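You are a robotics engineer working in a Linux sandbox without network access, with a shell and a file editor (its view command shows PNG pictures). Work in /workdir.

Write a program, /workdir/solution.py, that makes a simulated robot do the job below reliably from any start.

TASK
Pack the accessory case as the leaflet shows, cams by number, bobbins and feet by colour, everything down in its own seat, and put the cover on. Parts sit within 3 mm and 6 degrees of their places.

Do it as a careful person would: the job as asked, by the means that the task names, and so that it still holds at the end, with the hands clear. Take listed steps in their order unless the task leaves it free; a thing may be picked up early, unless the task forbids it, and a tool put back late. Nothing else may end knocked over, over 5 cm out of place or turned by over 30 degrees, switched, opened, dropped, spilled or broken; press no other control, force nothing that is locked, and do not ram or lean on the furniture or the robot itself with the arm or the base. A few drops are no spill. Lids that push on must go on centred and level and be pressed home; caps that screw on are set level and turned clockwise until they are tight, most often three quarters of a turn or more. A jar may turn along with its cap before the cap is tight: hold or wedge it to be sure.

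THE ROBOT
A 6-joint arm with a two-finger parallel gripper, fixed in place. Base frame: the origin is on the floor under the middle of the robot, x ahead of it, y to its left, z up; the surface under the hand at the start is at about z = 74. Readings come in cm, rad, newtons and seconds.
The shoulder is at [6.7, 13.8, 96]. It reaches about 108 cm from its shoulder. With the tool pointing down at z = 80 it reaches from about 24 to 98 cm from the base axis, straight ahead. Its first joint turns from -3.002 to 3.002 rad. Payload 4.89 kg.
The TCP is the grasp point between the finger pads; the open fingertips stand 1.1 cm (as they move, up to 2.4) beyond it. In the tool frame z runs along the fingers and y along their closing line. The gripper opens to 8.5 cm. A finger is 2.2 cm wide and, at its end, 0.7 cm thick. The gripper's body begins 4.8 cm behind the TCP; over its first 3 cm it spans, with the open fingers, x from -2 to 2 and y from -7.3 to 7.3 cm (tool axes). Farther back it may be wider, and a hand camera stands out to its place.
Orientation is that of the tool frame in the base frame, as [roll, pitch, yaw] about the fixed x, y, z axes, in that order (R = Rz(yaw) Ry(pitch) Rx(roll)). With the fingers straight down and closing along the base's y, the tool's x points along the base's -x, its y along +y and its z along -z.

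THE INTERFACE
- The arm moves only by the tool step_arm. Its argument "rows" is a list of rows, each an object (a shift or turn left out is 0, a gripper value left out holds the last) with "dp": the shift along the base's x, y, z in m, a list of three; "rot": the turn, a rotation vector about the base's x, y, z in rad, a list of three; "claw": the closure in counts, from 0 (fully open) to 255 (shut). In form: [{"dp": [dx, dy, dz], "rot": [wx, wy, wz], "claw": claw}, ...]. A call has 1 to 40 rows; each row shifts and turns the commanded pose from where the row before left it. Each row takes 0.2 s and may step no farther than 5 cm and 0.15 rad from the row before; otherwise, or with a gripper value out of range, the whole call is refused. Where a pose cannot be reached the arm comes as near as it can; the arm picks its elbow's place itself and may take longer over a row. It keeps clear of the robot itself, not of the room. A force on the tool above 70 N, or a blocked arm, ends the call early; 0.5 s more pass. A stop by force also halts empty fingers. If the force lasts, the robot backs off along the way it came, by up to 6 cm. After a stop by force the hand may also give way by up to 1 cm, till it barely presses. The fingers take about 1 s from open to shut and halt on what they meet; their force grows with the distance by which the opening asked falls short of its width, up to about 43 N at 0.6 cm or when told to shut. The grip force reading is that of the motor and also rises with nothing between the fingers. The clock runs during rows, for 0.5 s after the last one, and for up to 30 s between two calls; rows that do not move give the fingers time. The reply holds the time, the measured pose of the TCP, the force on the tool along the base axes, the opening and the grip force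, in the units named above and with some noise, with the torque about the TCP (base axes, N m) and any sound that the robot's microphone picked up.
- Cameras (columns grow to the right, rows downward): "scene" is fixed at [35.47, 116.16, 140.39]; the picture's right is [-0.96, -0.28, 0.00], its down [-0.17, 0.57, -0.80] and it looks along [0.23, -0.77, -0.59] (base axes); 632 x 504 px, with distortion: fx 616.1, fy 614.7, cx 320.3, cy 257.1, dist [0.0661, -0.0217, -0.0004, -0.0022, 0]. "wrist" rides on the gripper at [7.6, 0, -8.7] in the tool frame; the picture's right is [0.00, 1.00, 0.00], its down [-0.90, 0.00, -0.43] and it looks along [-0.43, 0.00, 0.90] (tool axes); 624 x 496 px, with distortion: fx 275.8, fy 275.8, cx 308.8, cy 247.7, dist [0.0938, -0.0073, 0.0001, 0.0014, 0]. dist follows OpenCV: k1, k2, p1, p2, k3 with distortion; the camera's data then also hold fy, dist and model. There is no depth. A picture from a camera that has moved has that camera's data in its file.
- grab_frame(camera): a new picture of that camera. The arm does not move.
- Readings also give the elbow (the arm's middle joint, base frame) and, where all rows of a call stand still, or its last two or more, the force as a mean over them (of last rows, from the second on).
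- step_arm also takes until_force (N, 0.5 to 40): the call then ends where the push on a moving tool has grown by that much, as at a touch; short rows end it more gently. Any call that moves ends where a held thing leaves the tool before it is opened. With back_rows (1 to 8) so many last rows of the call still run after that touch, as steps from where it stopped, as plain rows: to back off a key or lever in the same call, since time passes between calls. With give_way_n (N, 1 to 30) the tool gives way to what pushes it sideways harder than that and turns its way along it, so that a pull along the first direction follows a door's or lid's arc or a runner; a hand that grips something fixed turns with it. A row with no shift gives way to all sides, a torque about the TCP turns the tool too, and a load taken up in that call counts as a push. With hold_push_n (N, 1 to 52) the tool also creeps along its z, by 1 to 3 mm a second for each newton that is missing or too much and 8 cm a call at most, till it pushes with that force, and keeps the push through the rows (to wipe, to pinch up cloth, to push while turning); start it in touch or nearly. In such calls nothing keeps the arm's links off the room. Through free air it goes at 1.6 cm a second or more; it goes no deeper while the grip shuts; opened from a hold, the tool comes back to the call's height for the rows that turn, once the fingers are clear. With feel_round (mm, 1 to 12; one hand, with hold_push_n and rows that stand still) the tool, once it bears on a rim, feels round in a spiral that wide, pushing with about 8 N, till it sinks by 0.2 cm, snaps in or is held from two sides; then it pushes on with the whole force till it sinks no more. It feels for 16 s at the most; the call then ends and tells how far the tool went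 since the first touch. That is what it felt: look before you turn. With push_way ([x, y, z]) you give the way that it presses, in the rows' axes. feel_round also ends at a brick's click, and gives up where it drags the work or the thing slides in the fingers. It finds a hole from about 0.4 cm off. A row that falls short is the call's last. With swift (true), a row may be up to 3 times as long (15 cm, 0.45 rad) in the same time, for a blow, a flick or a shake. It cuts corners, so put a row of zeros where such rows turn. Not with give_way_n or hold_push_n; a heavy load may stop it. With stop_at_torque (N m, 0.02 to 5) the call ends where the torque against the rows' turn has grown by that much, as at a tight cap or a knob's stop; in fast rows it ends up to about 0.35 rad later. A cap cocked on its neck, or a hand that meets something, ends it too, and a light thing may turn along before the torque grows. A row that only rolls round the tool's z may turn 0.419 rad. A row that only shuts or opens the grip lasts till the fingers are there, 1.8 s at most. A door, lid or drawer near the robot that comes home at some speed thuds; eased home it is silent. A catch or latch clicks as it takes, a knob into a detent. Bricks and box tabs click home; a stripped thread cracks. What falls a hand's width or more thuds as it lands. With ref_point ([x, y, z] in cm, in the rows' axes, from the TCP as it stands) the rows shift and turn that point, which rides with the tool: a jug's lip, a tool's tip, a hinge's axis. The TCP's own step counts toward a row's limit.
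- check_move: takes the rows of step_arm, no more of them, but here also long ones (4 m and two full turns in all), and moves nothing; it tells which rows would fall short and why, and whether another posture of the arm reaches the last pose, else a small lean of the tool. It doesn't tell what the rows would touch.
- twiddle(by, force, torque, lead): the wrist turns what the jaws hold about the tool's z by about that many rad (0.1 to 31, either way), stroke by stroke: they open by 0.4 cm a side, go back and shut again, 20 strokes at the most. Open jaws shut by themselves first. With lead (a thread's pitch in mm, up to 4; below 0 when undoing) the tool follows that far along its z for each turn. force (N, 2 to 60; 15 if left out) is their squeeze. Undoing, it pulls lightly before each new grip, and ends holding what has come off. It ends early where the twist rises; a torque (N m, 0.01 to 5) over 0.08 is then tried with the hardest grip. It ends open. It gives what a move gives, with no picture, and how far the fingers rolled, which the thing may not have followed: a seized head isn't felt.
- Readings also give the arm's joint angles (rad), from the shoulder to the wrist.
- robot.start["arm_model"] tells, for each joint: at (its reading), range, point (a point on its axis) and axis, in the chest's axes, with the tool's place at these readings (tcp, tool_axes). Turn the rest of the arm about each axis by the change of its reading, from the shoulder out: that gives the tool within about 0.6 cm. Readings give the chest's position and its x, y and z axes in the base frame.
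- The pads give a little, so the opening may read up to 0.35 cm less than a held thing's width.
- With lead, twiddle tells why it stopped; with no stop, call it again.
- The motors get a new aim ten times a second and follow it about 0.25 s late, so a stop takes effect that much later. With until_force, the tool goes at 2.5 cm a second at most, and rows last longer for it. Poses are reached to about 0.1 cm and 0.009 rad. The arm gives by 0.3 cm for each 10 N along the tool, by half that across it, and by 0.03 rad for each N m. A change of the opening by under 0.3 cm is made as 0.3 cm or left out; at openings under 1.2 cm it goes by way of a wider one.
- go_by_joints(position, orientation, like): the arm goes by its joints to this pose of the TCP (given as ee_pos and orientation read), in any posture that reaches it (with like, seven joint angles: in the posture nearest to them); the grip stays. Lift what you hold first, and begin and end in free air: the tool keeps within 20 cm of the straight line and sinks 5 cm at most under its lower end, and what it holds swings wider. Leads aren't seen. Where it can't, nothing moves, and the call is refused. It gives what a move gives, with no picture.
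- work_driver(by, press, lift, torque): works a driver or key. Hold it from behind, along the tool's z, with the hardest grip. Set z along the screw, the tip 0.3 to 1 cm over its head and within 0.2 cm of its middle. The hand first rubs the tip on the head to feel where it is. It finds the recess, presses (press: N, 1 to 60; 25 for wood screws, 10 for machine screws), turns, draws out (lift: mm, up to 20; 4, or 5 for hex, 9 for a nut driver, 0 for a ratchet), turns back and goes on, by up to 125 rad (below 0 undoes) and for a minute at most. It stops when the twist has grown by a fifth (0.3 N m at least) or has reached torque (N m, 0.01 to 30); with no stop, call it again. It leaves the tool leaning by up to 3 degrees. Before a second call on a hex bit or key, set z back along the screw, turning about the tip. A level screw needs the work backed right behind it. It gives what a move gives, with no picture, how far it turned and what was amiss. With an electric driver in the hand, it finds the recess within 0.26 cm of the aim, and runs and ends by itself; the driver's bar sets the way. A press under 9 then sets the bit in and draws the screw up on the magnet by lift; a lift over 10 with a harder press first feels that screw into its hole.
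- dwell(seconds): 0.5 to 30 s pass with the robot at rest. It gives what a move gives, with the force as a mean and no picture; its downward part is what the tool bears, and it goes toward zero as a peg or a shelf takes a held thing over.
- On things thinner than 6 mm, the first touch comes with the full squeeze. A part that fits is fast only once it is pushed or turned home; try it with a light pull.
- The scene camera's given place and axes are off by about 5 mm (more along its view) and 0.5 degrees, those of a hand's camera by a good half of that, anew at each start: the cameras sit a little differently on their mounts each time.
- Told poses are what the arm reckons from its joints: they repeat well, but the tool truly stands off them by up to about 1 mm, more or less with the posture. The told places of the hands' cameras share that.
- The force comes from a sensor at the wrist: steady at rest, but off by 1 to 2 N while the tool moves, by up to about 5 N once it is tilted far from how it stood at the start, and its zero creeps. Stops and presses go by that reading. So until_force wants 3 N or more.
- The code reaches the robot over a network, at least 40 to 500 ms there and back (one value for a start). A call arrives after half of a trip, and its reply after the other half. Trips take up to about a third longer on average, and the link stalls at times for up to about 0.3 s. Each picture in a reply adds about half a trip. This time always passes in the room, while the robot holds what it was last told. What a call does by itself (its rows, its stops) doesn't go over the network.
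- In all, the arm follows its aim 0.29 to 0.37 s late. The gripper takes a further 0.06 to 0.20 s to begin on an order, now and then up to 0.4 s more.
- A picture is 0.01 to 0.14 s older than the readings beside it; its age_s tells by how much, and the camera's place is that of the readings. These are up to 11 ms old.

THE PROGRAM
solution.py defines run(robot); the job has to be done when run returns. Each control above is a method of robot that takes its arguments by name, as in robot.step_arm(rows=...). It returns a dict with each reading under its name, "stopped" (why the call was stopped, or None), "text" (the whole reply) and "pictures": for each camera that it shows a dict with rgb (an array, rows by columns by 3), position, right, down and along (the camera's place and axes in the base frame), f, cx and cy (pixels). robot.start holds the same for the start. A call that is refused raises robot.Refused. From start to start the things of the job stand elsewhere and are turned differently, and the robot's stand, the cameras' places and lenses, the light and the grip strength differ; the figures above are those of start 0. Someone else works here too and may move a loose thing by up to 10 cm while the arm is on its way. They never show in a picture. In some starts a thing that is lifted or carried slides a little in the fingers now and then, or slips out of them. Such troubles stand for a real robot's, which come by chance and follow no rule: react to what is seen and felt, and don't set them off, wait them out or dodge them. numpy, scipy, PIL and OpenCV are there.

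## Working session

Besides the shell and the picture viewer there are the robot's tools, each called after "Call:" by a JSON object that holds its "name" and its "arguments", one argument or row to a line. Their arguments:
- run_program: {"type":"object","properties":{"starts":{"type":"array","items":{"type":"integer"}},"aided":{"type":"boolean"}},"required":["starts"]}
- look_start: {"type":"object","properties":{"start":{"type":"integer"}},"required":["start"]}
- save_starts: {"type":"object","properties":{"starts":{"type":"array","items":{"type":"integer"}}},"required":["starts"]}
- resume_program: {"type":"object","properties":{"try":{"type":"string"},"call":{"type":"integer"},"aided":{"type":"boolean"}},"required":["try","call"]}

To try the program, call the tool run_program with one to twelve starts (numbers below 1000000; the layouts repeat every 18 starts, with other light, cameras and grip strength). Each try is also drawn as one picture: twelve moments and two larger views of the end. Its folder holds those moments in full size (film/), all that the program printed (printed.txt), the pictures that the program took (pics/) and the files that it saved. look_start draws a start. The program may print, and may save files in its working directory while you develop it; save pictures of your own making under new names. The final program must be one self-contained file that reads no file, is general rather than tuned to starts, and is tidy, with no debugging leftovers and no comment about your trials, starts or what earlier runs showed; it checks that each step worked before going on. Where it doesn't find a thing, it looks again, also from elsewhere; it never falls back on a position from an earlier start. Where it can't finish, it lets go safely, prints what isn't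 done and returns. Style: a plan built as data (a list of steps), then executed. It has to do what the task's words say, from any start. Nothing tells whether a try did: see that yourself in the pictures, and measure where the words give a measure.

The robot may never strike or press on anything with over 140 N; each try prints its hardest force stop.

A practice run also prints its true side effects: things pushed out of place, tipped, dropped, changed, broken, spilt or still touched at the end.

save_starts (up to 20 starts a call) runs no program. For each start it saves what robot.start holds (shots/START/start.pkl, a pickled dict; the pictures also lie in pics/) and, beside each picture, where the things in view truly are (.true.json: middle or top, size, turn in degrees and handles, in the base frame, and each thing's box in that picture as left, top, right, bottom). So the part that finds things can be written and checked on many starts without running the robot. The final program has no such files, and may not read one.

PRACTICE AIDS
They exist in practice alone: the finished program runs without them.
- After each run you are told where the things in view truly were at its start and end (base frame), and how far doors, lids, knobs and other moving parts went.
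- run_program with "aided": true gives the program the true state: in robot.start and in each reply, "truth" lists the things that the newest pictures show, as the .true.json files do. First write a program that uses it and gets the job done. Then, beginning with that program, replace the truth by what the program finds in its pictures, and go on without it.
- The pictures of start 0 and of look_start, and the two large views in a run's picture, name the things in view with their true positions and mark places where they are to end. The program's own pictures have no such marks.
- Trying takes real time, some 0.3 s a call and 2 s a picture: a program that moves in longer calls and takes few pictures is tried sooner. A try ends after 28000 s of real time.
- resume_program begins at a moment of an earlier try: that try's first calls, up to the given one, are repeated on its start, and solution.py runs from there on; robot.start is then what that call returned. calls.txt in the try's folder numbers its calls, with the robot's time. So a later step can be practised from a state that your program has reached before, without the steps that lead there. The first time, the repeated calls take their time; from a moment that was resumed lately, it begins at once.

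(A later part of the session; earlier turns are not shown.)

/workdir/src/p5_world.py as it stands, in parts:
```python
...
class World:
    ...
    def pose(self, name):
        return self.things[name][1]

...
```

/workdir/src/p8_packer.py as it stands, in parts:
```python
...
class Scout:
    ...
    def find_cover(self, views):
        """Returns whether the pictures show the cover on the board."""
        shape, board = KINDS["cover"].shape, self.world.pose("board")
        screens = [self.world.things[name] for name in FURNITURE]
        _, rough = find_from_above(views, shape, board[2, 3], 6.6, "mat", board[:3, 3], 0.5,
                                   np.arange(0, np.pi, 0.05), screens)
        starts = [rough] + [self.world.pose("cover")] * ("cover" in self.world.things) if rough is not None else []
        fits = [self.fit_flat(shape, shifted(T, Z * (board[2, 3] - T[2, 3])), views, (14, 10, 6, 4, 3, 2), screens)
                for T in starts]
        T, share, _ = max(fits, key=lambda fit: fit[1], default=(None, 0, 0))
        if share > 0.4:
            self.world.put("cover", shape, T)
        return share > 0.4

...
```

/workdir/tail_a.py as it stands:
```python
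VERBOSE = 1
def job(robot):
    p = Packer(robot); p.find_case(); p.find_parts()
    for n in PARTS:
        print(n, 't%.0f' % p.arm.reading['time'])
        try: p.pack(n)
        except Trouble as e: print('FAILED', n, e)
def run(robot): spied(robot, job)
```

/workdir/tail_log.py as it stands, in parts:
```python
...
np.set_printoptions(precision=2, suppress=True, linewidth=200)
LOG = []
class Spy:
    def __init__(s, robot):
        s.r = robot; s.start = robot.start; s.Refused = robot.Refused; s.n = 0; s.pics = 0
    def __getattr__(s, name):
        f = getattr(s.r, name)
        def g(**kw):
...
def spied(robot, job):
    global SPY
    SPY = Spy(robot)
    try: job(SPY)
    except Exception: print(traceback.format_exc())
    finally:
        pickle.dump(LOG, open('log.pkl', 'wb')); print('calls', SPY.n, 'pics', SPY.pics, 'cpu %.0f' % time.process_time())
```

Call:
{"name": "run_program", "arguments": {
  "starts": [5]
}}

```text
start 5: the program ran to its end; ended at 20 s after 12 calls; force stops 0; side effects: none; picture: runs/011_start5/film.png
truly, at the start (base frame, cm): stitch cam middle [71.0, 15.5, 76.2], turned -90.0 degrees; stitch cam middle [64.5, 22.5, 76.2], turned -90.0 degrees; stitch cam middle [64.5, 8.5, 76.2], turned -90.0 degrees; stitch cam middle [58.0, 15.5, 76.2], turned -90.0 degrees; stitch cam middle [71.0, 22.5, 76.2], turned -90.0 degrees; wound bobbin middle [58.0, 8.5, 76.2], turned -90.0 degrees; wound bobbin middle [58.0, 22.5, 76.2], turned -90.0 degrees; wound bobbin middle [71.0, 8.5, 76.2], turned -90.0 degrees; wound bobbin middle [64.5, 15.5, 76.2], turned -90.0 degrees; zigzag foot middle [51.6, 53.9, 75.2], turned -70.0 degrees; roller foot middle [56.2, 69.4, 76.4], turned 89.0 degrees; glide foot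 middle [50.1, 34.6, 75.2], turned 41.0 degrees; waxed thread reel middle [78.7, 25.6, 77.3], turned 113.0 degrees; oiler middle [82.3, 7.1, 77.8], turned 159.0 degrees; needle tube middle [83.0, 12.5, 77.7], turned -154.0 degrees; race brush middle [57.5, 59.2, 75.9], turned 24.0 degrees
truly, at the end (base frame, cm): stitch cam middle [71.0, 15.5, 76.2], turned -90.0 degrees; stitch cam middle [64.5, 22.5, 76.2], turned -90.0 degrees; stitch cam middle [64.5, 8.5, 76.2], turned -90.0 degrees; stitch cam middle [58.0, 15.5, 76.2], turned -90.0 degrees; stitch cam middle [71.0, 22.5, 76.2], turned -90.0 degrees; wound bobbin middle [58.0, 8.5, 76.2], turned -90.0 degrees; wound bobbin middle [58.0, 22.5, 76.2], turned -90.0 degrees; wound bobbin middle [71.0, 8.5, 76.2], turned -90.0 degrees; wound bobbin middle [64.5, 15.5, 76.2], turned -90.0 degrees; zigzag foot middle [51.6, 53.9, 75.2], turned -70.0 degrees; roller foot middle [56.2, 69.4, 76.4], turned 89.0 degrees; glide foot middle [50.1, 34.6, 75.2], turned 41.0 degrees; waxed thread reel middle [78.7, 25.6, 77.3], turned 113.0 degrees; oiler middle [82.3, 7.1, 77.8], turned 159.0 degrees; needle tube middle [83.0, 12.5, 77.7], turned -154.0 degrees; race brush middle [57.5, 59.2, 75.9], turned 24.0 degrees
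    fit_flat 0.65 n1213 moved [-0.12  0.73] 0.72 [12 0.1s]
    fit_flat 0.65 n1213 moved [ 0.38 -0.33] 2.44 [12 0.1s]
Traceback (most recent call last):
  File "solution.py", line 1780, in spied
    try: job(SPY)
         ~~~^^^^^
  File "solution.py", line 1786, in job
    p = Packer(robot); p.find_case(); p.find_parts()
                       ~~~~~~~~~~~^^
  File "solution.py", line 1501, in find_case
    if not self.find_cover(views):
           ~~~~~~~~~~~~~~~^^^^^^^
  File "solution.py", line 1469, in find_cover
    starts = [rough] + [self.world.pose("cover")] * ("cover" in self.world.things) if rough is not None else []
                        ~~~~~~~~~~~~~~~^^^^^^^^^
  File "solution.py", line 864, in pose
    return self.things[name][1]
           ~~~~~~~~~~~^^^^^^
KeyError: 'cover'

calls 12 pics 6 cpu 2
```

```bash
cd /workdir && python - <<'EOF'
p='src/p8_packer.py'; s=open(p).read()
s=s.replace('''        starts = [rough] + [self.world.pose("cover")] * ("cover" in self.world.things) if rough is not None else []
''','''        starts = [rough, self.world.pose("cover") if "cover" in self.world.things else None]
''').replace("                for T in starts]","                for T in starts if T is not None]")
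open(p,'w').write(s)
p='tail_log.py'; s=open(p).read()
s=s.replace("LOG = []\n","""LOG = []
_print, OUT = print, []
def print(*a):
    OUT.append(' '.join(map(str, a)))
    if OUT[-1][:1] != ' ' and (':' in OUT[-1] or 'FAIL' in OUT[-1] or 'calls' in OUT[-1]): _print(OUT[-1][-900:])
""")
s=s.replace("'cpu %.0f' % time.process_time())","'cpu %.0f' % time.process_time()); open('trace.txt', 'w').write('\\n'.join(OUT) + '\\n')")
open(p,'w').write(s)
EOF
./mk tail_log.py tail_a.py
```

```text
(no output)
```

Call:
{"name": "run_program", "arguments": {
  "starts": [5]
}}

```text
start 5: the program ran to its end; ended at 1368 s after 639 calls; force stops 0; side effects: none; picture: runs/012_start5/film.png
truly, at the start (base frame, cm): stitch cam middle [71.0, 15.5, 76.2], turned -90.0 degrees; stitch cam middle [64.5, 22.5, 76.2], turned -90.0 degrees; stitch cam middle [64.5, 8.5, 76.2], turned -90.0 degrees; stitch cam middle [58.0, 15.5, 76.2], turned -90.0 degrees; stitch cam middle [71.0, 22.5, 76.2], turned -90.0 degrees; wound bobbin middle [58.0, 8.5, 76.2], turned -90.0 degrees; wound bobbin middle [58.0, 22.5, 76.2], turned -90.0 degrees; wound bobbin middle [71.0, 8.5, 76.2], turned -90.0 degrees; wound bobbin middle [64.5, 15.5, 76.2], turned -90.0 degrees; zigzag foot middle [51.6, 53.9, 75.2], turned -70.0 degrees; roller foot middle [56.2, 69.4, 76.4], turned 89.0 degrees; glide foot middle [50.1, 34.6, 75.2], turned 41.0 degrees; waxed thread reel middle [78.7, 25.6, 77.3], turned 113.0 degrees; oiler middle [82.3, 7.1, 77.8], turned 159.0 degrees; needle tube middle [83.0, 12.5, 77.7], turned -154.0 degrees; race brush middle [57.5, 59.2, 75.9], turned 24.0 degrees
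truly, at the end (base frame, cm): stitch cam middle [68.7, 47.2, 77.2], turned -93.0 degrees; stitch cam middle [68.7, 43.1, 77.2], turned -94.0 degrees; stitch cam middle [68.7, 39.0, 77.2], turned -91.0 degrees; stitch cam middle [68.7, 34.9, 77.2], turned -91.0 degrees; stitch cam middle [71.0, 22.5, 76.2], turned -90.0 degrees; wound bobbin middle [58.0, 8.5, 76.2], turned -90.0 degrees; wound bobbin middle [64.4, 44.5, 77.3], turned -135.0 degrees; wound bobbin middle [71.1, 8.5, 76.2], turned -86.0 degrees; wound bobbin middle [64.4, 38.3, 77.3], turned -89.0 degrees; zigzag foot middle [60.2, 47.5, 78.2], turned -90.0 degrees; roller foot middle [62.0, 76.3, 76.4], turned 72.0 degrees; glide foot middle [60.2, 41.0, 78.0], turned -91.0 degrees; waxed thread reel middle [64.5, 34.6, 78.9], turned 113.0 degrees; oiler middle [64.4, 30.5, 79.4], turned 158.0 degrees; needle tube middle [60.3, 37.6, 79.3], turned -154.0 degrees; race brush middle [60.2, 32.3, 77.5], turned -90.0 degrees
cam 4: it is not where it was
cam 5: it is not where it was
cam 5: it is not where it was
cam 5: it is not where it was
cam 5: it is not where it was
cam 5: it is not where it was
cam 5: it is not where it was
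cam 5: it is not where it was
cam 5: it is not where it was
FAILED cam 5 it would not go to its seat
black bobbin: it is not where it was
black bobbin: the hand met something on its way down
FAILED black bobbin the arm fell short
teal bobbin: the fingers did not get it
teal bobbin: the fingers did not get it
teal bobbin: the fingers did not get it
teal bobbin: the fingers did not get it
teal bobbin: the fingers did not get it
teal bobbin: the fingers did not get it
teal bobbin: the fingers did not get it
teal bobbin: the fingers did not get it
FAILED teal bobbin it would not go to its seat
orange bobbin: the fingers did not get it
FAILED grey foot it is not to be found
brass foot: the fingers did not get it
brass foot: no grip fits
brass foot: no grip fits
brass foot: no grip fits
brass foot: no grip fits
brass foot: no grip fits
brass foot: no grip fits
brass foot: no grip fits
FAILED brass foot it would not go to its seat
calls 639 pics 175 cpu 150
```

```bash
cd /workdir; cat runs/012_start5/trace.txt | cut -c1-170 | head -150
```

```text
    fit_flat 0.65 n1213 moved [-0.12  0.73] 0.72 [12 0.1s]
    fit_flat 0.65 n1213 moved [ 0.38 -0.33] 2.44 [12 0.1s]
    fit_flat 0.71 n1093 moved [-0.84  0.49] -1.48 [12 0.1s]
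    calibration [ 0.13  0.24  0.04 -0.    0.    0.01 -0.02  0.1  -0.02  0.   -0.   -0.  ] 0.73
    fit_flat 0.70 n1081 moved [ 0.07 -0.16] 0.00 [22 0.1s]
    fit_flat 0.70 n1080 moved [ 0.41 -0.96] 1.72 [22 0.1s]
    fit_flat 0.76 n1622 moved [-0.89  0.49] -1.83 [22 0.2s]
    fit_flat 0.76 n1624 moved [ 0.02 -0.16] -0.37 [22 0.1s]
    search reel 0.84 [78.64 25.57 77.34] yaw -0.0 tilt 0  [22 2.1s]
    search oiler 0.64 [82.23  7.06 77.84] yaw 0.0 tilt 0  [22 1.4s]
    search needle tube 0.69 [82.96 12.49 77.74] yaw 0.0 tilt 0  [22 1.5s]
    search brush 0.67 [57.4  59.06 75.94] yaw 25.2 tilt 0  [22 3.5s]
    search cam 1 0.77 [70.93 15.44 76.24] yaw -88.4 tilt 0  [22 0.8s]
    search cam 2 0.74 [64.46 22.44 76.24] yaw -87.0 tilt 0  [22 0.6s]
    search cam 3 0.72 [64.44  8.45 76.24] yaw -88.0 tilt 0  [22 0.5s]
    search cam 4 0.66 [57.94 15.47 76.24] yaw -89.1 tilt 0  [22 0.6s]
    search cam 5 0.75 [70.92 22.44 76.24] yaw -89.6 tilt 0  [22 0.7s]
    search black bobbin 0.76 [57.95  8.48 76.29] yaw 0.0 tilt 0  [22 0.9s]
    search pink bobbin 0.85 [57.96 22.42 76.29] yaw -0.0 tilt 0  [22 0.6s]
    search teal bobbin 0.81 [70.93  8.44 76.29] yaw 0.0 tilt 0  [22 1.0s]
    search orange bobbin 0.77 [64.43 15.44 76.29] yaw -0.0 tilt 0  [22 1.0s]
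    search brass foot 0.59 [56.17 69.33 76.44] yaw 89.2 tilt 0  [22 3.1s]
    search white foot 0.71 [50.08 34.49 75.24] yaw 40.8 tilt 0  [22 1.4s]
    search grey foot 0.67 [51.48 53.83 75.24] yaw -70.4 tilt 0  [22 1.1s]
cam 1 t41
    plan cam 1 onto tray open 4.70 grip [0.   0.   2.04] lean 0/0 [22 0.1s]
    track cam 1 0.69 moved [ 0.02 -0.  ] 0.9 [25 0.1s]
    fingers asked 2.60 gap 3.32 force 20 F [0.1 0.3 0.1] [28 0.0s]
    track cam 1 0.64 moved [0.05 0.02] 0.0 [29 0.1s]
    hold [ 0.    0.   -0.   -0.05] 0.72 n63
    fit_flat 0.74 n676 moved [ 0.03 -0.01] -0.04 [32 0.1s]
    settle miss [-0.03 -0.03 -0.02] [37 0.0s]
    feel stop 0.24 short, F [-0.5  0.8  0.8] M [-0.11 -0.12  0.  ] [38 0.0s]
    fit_flat 0.76 n680 moved [ 0.   -0.03] 0.04 [42 0.1s]
    track cam 1 0.60 moved [-0.02 -0.  ] -2.0 [42 0.1s]
cam 2 t102
    plan cam 2 onto tray open 4.70 grip [0.   0.   2.04] lean 0/0 [42 0.1s]
    track cam 2 0.67 moved [-0.01 -0.01] 0.9 [45 0.1s]
    fingers asked 2.60 gap 3.32 force 20 F [0.  0.3 0.3] [48 0.0s]
    track cam 2 0.61 moved [0.05 0.02] -0.0 [49 0.1s]
    hold [ 0.    0.   -0.01 -0.03] 0.72 n84
    fit_flat 0.74 n753 moved [-0.    0.05] -0.01 [52 0.1s]
    settle miss [ 0.   -0.01 -0.01] [56 0.0s]
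    fit_flat 0.73 n747 moved [-0.02 -0.02] -0.03 [61 0.1s]
    track cam 2 0.62 moved [-0.05 -0.  ] -2.1 [61 0.1s]
cam 3 t138
    plan cam 3 onto tray open 4.70 grip [0.   0.   2.04] lean 0/0 [61 0.1s]
    track cam 3 0.63 moved [ 0.01 -0.03] -0.9 [64 0.1s]
    fingers asked 2.60 gap 3.32 force 20 F [-0.3  0.5  0.6] [67 0.0s]
    track cam 3 0.64 moved [ 0.05 -0.02] -0.0 [68 0.1s]
    hold [ 0.    0.    0.   -0.02] 0.84 n77
    fit_flat 0.72 n800 moved [-0. -0.] -0.02 [71 0.1s]
    settle miss [-0.01  0.01  0.  ] [75 0.0s]
    feel stop 0.29 short, F [-0.1  0.1  1.3] M [ 0.01 -0.05  0.  ] [76 0.0s]
    fit_flat 0.71 n815 moved [-0.02  0.02] -0.06 [80 0.1s]
    track cam 3 0.61 moved [-0.03  0.02] -0.6 [80 0.1s]
cam 4 t174
    plan cam 4 onto tray open 4.70 grip [0.   0.   2.04] lean 0/0 [80 0.1s]
    track cam 4 0.31 moved [ 0.   -0.07] -0.5 [83 0.1s]
cam 4: it is not where it was
    search cam 4 0.62 [57.91 15.46 76.24] yaw -91.5 tilt 0  [89 0.5s]
    plan cam 4 onto tray open 4.70 grip [0.   0.   2.04] lean 0/0 [89 0.1s]
    track cam 4 0.55 moved [0.01 0.  ] 1.5 [92 0.1s]
    fingers asked 2.60 gap 3.27 force 20 F [2.8 0.2 1.9] [95 0.0s]
    track cam 4 0.60 moved [0.04 0.  ] -0.0 [96 0.1s]
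    hold [ 0.01 -0.    0.03 -0.03] 0.83 n75
    fit_flat 0.72 n794 moved [ 0.02 -0.01] 0.10 [99 0.1s]
    settle miss [-0.01  0.04 -0.04] [104 0.0s]
    fit_flat 0.72 n797 moved [0.02 0.01] -0.06 [109 0.1s]
    track cam 4 0.53 moved [-0.05 -0.05] -0.9 [109 0.1s]
cam 5 t230
    plan cam 5 onto tray open 4.70 grip [-0.3  -0.    2.04] lean 0/0 [109 0.5s]
    track cam 5 0.21 moved [ 0.03 -0.05] -0.8 [112 0.1s]
cam 5: it is not where it was
    search cam 5 0.74 [70.94 22.44 76.24] yaw -91.8 tilt 0  [118 0.4s]
    plan cam 5 onto tray open 4.70 grip [-0.3  -0.    2.04] lean 0/0 [118 0.5s]
    track cam 5 0.24 moved [ 0.04 -0.05] 1.3 [121 0.1s]
cam 5: it is not where it was
    search cam 5 0.71 [70.93 22.44 76.24] yaw -90.3 tilt 0  [127 0.5s]
    plan cam 5 onto tray open 4.70 grip [-0.3  -0.    2.04] lean 0/0 [127 0.5s]
    track cam 5 0.24 moved [ 0.06 -0.07] 0.4 [130 0.1s]
cam 5: it is not where it was
    search cam 5 0.72 [70.94 22.44 76.24] yaw -92.4 tilt 0  [136 0.4s]
    plan cam 5 onto tray open 4.70 grip [-0.3  -0.    2.04] lean 0/0 [136 0.5s]
    track cam 5 0.28 moved [ 0.02 -0.03] 0.0 [139 0.1s]
cam 5: it is not where it was
    search cam 5 0.72 [70.93 22.44 76.24] yaw -91.9 tilt 0  [146 0.5s]
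    plan cam 5 onto tray open 4.70 grip [-0.3  -0.    2.04] lean 0/0 [146 0.5s]
    track cam 5 0.26 moved [ 0.08 -0.05] 2.7 [149 0.1s]
cam 5: it is not where it was
    search cam 5 0.74 [70.94 22.43 76.24] yaw -92.0 tilt 0  [155 0.5s]
    plan cam 5 onto tray open 4.70 grip [-0.3  -0.    2.04] lean 0/0 [155 0.6s]
    track cam 5 0.25 moved [ 0.04 -0.04] 1.5 [158 0.1s]
cam 5: it is not where it was
    search cam 5 0.72 [70.91 22.44 76.24] yaw -92.2 tilt 0  [164 0.5s]
    plan cam 5 onto tray open 4.70 grip [-0.3  -0.    2.04] lean 0/0 [164 0.6s]
    track cam 5 0.25 moved [ 0.07 -0.05] 1.9 [167 0.1s]
cam 5: it is not where it was
    search cam 5 0.71 [70.93 22.45 76.24] yaw -92.3 tilt 0  [173 0.5s]
    plan cam 5 onto tray open 4.70 grip [-0.3  -0.    2.04] lean 0/0 [173 0.6s]
    track cam 5 0.24 moved [ 0.01 -0.02] -0.0 [176 0.1s]
cam 5: it is not where it was
FAILED cam 5 it would not go to its seat
black bobbin t408
    plan black bobbin onto tray open 3.50 grip [0.   0.   1.91] lean 0/0 [177 0.1s]
    track black bobbin 0.00 moved [ 0.01 -0.04] -0.0 [180 0.1s]
black bobbin: it is not where it was
    search black bobbin 0.80 [57.95  8.46 76.29] yaw 0.0 tilt 0  [186 0.5s]
    plan black bobbin onto tray open 3.50 grip [0.   0.   1.91] lean 0/0 [186 0.1s]
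    track black bobbin 0.79 moved [-0.02 -0.03] 0.0 [189 0.1s]
black bobbin: the hand met something on its way down
FAILED black bobbin the arm fell short
pink bobbin t443
    plan pink bobbin onto tray open 3.50 grip [0.   0.   1.91] lean 0/0 [192 0.1s]
    track pink bobbin 0.79 moved [-0.02  0.04] -0.0 [195 0.1s]
    fingers asked 1.50 gap 2.08 force 18 F [-1.4 -0.1  0.6] [198 0.0s]
    track pink bobbin 0.37 moved [ 0.04 -0.05] 0.0 [199 0.1s]
    hold [-0.    0.01  0.06  0.04] 0.77 n54
    fit_flat 0.74 n1108 moved [-0.   -0.01] 0.12 [202 0.1s]
    settle miss [ 0.02 -0.03 -0.02] [206 0.0s]
    fit_flat 0.73 n1077 moved [0.   0.02] -0.01 [211 0.1s]
    track pink bobbin 0.74 moved [-0.03  0.  ] -0.0 [211 0.1s]
teal bobbin t480
    plan teal bobbin onto tray open 3.50 grip [0.   0.   1.91] lean 0/0 [211 0.7s]
    track teal bobbin 0.87 moved [ 0.02 -0.01] -0.0 [214 0.1s]
    fingers asked 1.50 gap 2.08 force 17 F [-2.6  2.   1.1] [217 0.0s]
    track teal bobbin 0.26 moved [ 0.05 -0.03] 0.0 [218 0.1s]
teal bobbin: the fingers did not get it
    search teal bobbin 0.81 [71.    8.39 76.29] yaw 0.0 tilt 0  [225 0.5s]
    plan teal bobbin onto tray open 3.50 grip [0.   0.   1.91] lean 0/0 [225 0.5s]
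    track teal bobbin 0.80 moved [-0.02  0.02] 0.0 [228 0.1s]
    fingers asked 1.50 gap 2.08 force 17 F [-3.5  1.9  0.4] [231 0.0s]
    track teal bobbin 0.21 moved [ 0.04 -0.02] 0.0 [232 0.1s]
teal bobbin: the fingers did not get it
    search teal bobbin 0.80 [71.01  8.41 76.29] yaw 0.0 tilt 0  [239 0.5s]
    plan teal bobbin onto tray open 3.50 grip [0.   0.   1.91] lean 0/0 [239 0.5s]
    track teal bobbin 0.81 moved [-0.02 -0.03] 0.0 [242 0.1s]
    fingers asked 1.50 gap 2.08 force 17 F [-6.5  2.3  1.9] [245 0.0s]
    track teal bobbin 0.23 moved [0.06 0.01] 0.0 [246 0.1s]
teal bobbin: the fingers did not get it
    search teal bobbin 0.78 [71.03  8.39 76.29] yaw 0.0 tilt 0  [253 0.5s]
    plan teal bobbin onto tray open 3.50 grip [0.   0.   1.91] lean 0/0 [253 0.5s]
    track teal bobbin 0.78 moved [0.01 0.01] 0.0 [256 0.1s]
    fingers asked 1.50 gap 2.08 force 17 F [-8.1  3.2  2.4] [259 0.0s]
    track teal bobbin 0.23 moved [ 0.02 -0.  ] 0.0 [260 0.1s]
teal bobbin: the fingers did not get it
    search teal bobbin 0.79 [71.02  8.41 76.29] yaw 0.0 tilt 0  [267 0.4s]
    plan teal bobbin onto tray open 3.50 grip [0.   0.   1.91] lean 0/0 [267 0.4s]
    track teal bobbin 0.80 moved [ 0.01 -0.03] 0.0 [270 0.1s]
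    fingers asked 1.50 gap 2.05 force 18 F [-9.8  4.9  2.7] [273 0.0s]
```

```bash
cd /workdir && tail -n +165 runs/012_start5/trace.txt | cut -c1-170 | grep -v "plan " | head -120; sed -n 186,194p runs/012_start5/calls.txt | cut -c1-260; ls runs/012_start5/pics | head -8
```

```text
    search teal bobbin 0.79 [71.03  8.4  76.29] yaw 0.0 tilt 0  [310 0.4s]
    track teal bobbin 0.79 moved [-0.01 -0.01] 0.0 [313 0.1s]
    fingers asked 1.50 gap 2.05 force 18 F [-5.8  1.5  1.6] [316 0.0s]
    track teal bobbin 0.21 moved [ 0.04 -0.02] 0.0 [317 0.1s]
teal bobbin: the fingers did not get it
FAILED teal bobbin it would not go to its seat
orange bobbin t706
    track orange bobbin 0.78 moved [ 0.04 -0.02] -0.0 [322 0.1s]
    fingers asked 1.50 gap 2.08 force 17 F [-4.2  0.3  1. ] [325 0.0s]
    track orange bobbin 0.25 moved [ 0.03 -0.03] -0.0 [326 0.1s]
orange bobbin: the fingers did not get it
    search orange bobbin 0.81 [64.57 15.44 76.29] yaw -0.0 tilt 0  [333 0.5s]
    track orange bobbin 0.77 moved [-0.02  0.01] -0.0 [336 0.1s]
    fingers asked 1.50 gap 2.08 force 18 F [-8.3  3.5  2.1] [339 0.0s]
    track orange bobbin 0.35 moved [ 0.02 -0.04] -0.0 [340 0.1s]
    hold [-0.   -0.01 -0.1   0.02] 0.68 n53
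    fit_flat 0.76 n850 moved [ 0.01 -0.05] 0.05 [343 0.1s]
    settle miss [-0.   -0.02 -0.07] [348 0.0s]
    feel stop 0.35 short, F [-0.4  0.4  0.8] M [-0.05 -0.07  0.01] [349 0.0s]
    fit_flat 0.78 n841 moved [0.01 0.02] -0.04 [353 0.1s]
    track orange bobbin 0.74 moved [-0.02 -0.01] 0.0 [353 0.1s]
grey foot t771
    track grey foot 0.74 moved [0.06 0.  ] 0.1 [356 0.1s]
    fingers asked 0.30 gap 0.89 force 19 F [-0.4 -0.1  0.4] [359 0.0s]
    track grey foot 0.68 moved [-0.01 -0.03] 0.0 [360 0.1s]
    hold [-0.   -0.02 -0.1  -0.06] 0.63 n98
    fit_flat 0.73 n923 moved [0.02 0.01] -0.02 [363 0.1s]
    settle miss [-0.03 -0.01 -0.02] [366 0.0s]
    feel stop 0.42 short, F [0.1 0.1 1.1] M [ 0.07 -0.08  0.  ] [367 0.0s]
    fit_flat 0.72 n900 moved [-0.03  0.  ] 0.03 [371 0.1s]
    track grey foot 0.26 moved [-0.08 -0.09] -0.3 [371 0.1s]
    search grey foot 0.00   [376 0.2s]
    search grey foot 0.00  anyhow [376 0.5s]
    search grey foot 0.00   [390 0.2s]
    search grey foot 0.00  anyhow [390 0.7s]
    search grey foot 0.00   [408 0.2s]
    search grey foot 0.00  anyhow [408 0.5s]
    search grey foot 0.00   [412 0.2s]
    search grey foot 0.00  anyhow [412 0.5s]
FAILED grey foot it is not to be found
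brass foot t902
    track brass foot 0.38 moved [ 0.07 -0.03] -0.2 [415 0.1s]
    track brass foot 0.03 moved [-0.02 -0.  ] -0.0 [419 0.1s]
brass foot: the fingers did not get it
    search brass foot 0.00   [426 0.5s]
    search brass foot 0.00  anyhow [426 2.8s]
    search brass foot 0.70 [61.94 76.2  76.44] yaw 72.1 tilt 0  [440 0.8s]
brass foot: no grip fits
    search brass foot 0.72 [61.95 76.18 76.44] yaw 72.6 tilt 0  [445 0.8s]
brass foot: no grip fits
    search brass foot 0.68 [61.93 76.21 76.44] yaw 72.4 tilt 0  [450 0.8s]
brass foot: no grip fits
    search brass foot 0.71 [61.96 76.2  76.44] yaw 71.6 tilt 0  [455 0.9s]
brass foot: no grip fits
    search brass foot 0.71 [61.95 76.18 76.44] yaw 72.4 tilt 0  [460 0.8s]
brass foot: no grip fits
    search brass foot 0.73 [61.96 76.2  76.44] yaw 72.1 tilt 0  [465 0.8s]
brass foot: no grip fits
    search brass foot 0.72 [61.97 76.21 76.44] yaw 71.3 tilt 0  [470 0.9s]
brass foot: no grip fits
FAILED brass foot it would not go to its seat
white foot t1086
    track white foot 0.81 moved [-0.    0.04] -0.3 [474 0.1s]
    fingers asked 0.30 gap 0.92 force 18 F [-0.8 -0.2 -0.2] [477 0.0s]
    track white foot 0.71 moved [ 0.01 -0.03] -0.0 [478 0.1s]
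    hold [-0.   -0.01 -0.02  0.02] 0.66 n94
    fit_flat 0.71 n912 moved [-0.02 -0.  ] -0.02 [481 0.1s]
    settle miss [-0.01  0.09  0.1 ] [488 0.0s]
    fit_flat 0.72 n936 moved [0.01 0.  ] -0.00 [493 0.1s]
    track white foot 0.65 moved [-0.03 -0.02] -0.4 [493 0.1s]
brush t1131
    track brush 0.72 moved [0.01 0.03] -1.3 [496 0.1s]
    fingers asked 0.40 gap 1.00 force 17 F [-0.2 -0.2  0.7] [499 0.0s]
    track brush 0.69 moved [0.1  0.02] -0.0 [500 0.1s]
    hold [-0.    0.02 -0.02  0.02] 0.67 n79
    fit_flat 0.77 n621 moved [ 0.01 -0.01] -0.04 [503 0.1s]
    settle miss [-0.03 -0.02  0.11] [509 0.0s]
    feel stop 0.74 short, F [-0.3 -0.2  0.2] M [ 0.07 -0.03  0.02] [510 0.0s]
    hold [-0.   -0.01 -0.08  0.04] 0.76 n84
    fit_flat 0.75 n499 moved [ 0.02 -0.01] 0.02 [512 0.1s]
    settle miss [ 0.04  0.   -0.  ] [516 0.0s]
    feel stop 0.75 short, F [ 0.  -0.2  0.6] M [ 0.04 -0.02  0.02] [517 0.0s]
    hold [-0.   -0.   -0.08  0.04] 0.72 n82
    fit_flat 0.74 n503 moved [ 0.01 -0.  ] 0.02 [519 0.1s]
    settle miss [-0.02 -0.04 -0.03] [522 0.0s]
    feel stop 0.72 short, F [-0.2 -0.1  0.4] M [ 0.03 -0.05  0.01] [523 0.0s]
    hold [-0.   -0.01 -0.1   0.04] 0.72 n82
    fit_flat 0.76 n509 moved [0.01 0.  ] -0.02 [525 0.1s]
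    settle miss [-0.03  0.01 -0.01] [529 0.0s]
    feel stop 0.72 short, F [-0.6 -0.5  1.5] M [ 0.07 -0.08  0.02] [530 0.0s]
    hold [-0.    0.   -0.05  0.02] 0.78 n81
    fit_flat 0.77 n504 moved [-0.    0.02] -0.03 [532 0.1s]
    settle miss [-0.05  0.03  0.04] [537 0.0s]
    feel stop 0.74 short, F [-0.3 -0.5  0.2] M [ 0.07 -0.04  0.03] [538 0.0s]
    hold [-0.   -0.01 -0.08  0.04] 0.78 n82
    fit_flat 0.76 n499 moved [-0.02 -0.02] 0.02 [540 0.1s]
    settle miss [-0.02 -0.03 -0.03] [543 0.0s]
    feel stop 0.73 short, F [ 0.  -0.5  0.6] M [ 0.1  -0.02  0.02] [544 0.0s]
    hold [-0.   -0.01 -0.09  0.04] 0.71 n82
    fit_flat 0.77 n501 moved [0.02 0.01] 0.01 [546 0.1s]
    settle miss [ 0.04  0.03 -0.  ] [552 0.0s]
    feel stop 0.71 short, F [-0.3 -0.8  0.4] M [ 0.13 -0.06  0.01] [553 0.0s]
    hold [-0.   -0.   -0.09  0.04] 0.78 n82
    fit_flat 0.75 n496 moved [-0.03  0.02] 0.01 [555 0.1s]
    settle miss [ 0.05 -0.04 -0.  ] [558 0.0s]
    feel stop 0.72 short, F [ 0.1 -0.3  1. ] M [ 0.09 -0.01  0.01] [559 0.0s]
    hold [-0.   -0.01 -0.08  0.04] 0.67 n82
    fit_flat 0.76 n504 moved [ 0.   -0.02] -0.03 [561 0.1s]
    settle miss [-0.   -0.04 -0.02] [566 0.0s]
    feel stop 0.70 short, F [-0.1 -0.5  1.4] M [ 0.15 -0.09  0.01] [567 0.0s]
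    hold [-0.   -0.   -0.08  0.04] 0.72 n82
    fit_flat 0.74 n500 moved [ 0.02 -0.  ] 0.02 [569 0.1s]
    settle miss [0.04 0.01 0.01] [573 0.0s]
    feel stop 0.70 short, F [ 0.1 -0.3  1.4] M [0.05 0.02 0.02] [574 0.0s]
    hold [-0.   -0.01 -0.09  0.04] 0.79 n84
    fit_flat 0.74 n499 moved [-0.01  0.01] -0.00 [576 0.1s]
    settle miss [-0.05 -0.03  0.01] [579 0.0s]
    fit_flat 0.76 n578 moved [-0.01  0.  ] -0.05 [584 0.1s]
    track brush 0.59 moved [-0.14  0.  ] -0.4 [584 0.1s]
reel t1260
186 430.9 s grab_frame
187 434.1 s step_arm
188 436.0 s step_arm
189 436.1 s grab_frame
190 437.5 s step_arm
191 441.6 s step_arm
192 443.4 s step_arm
193 445.4 s step_arm
194 448.4 s step_arm
000_scene.json
000_scene.png
000_wrist.json
000_wrist.png
002_wrist.json
002_wrist.png
005_wrist.json
005_wrist.png
```

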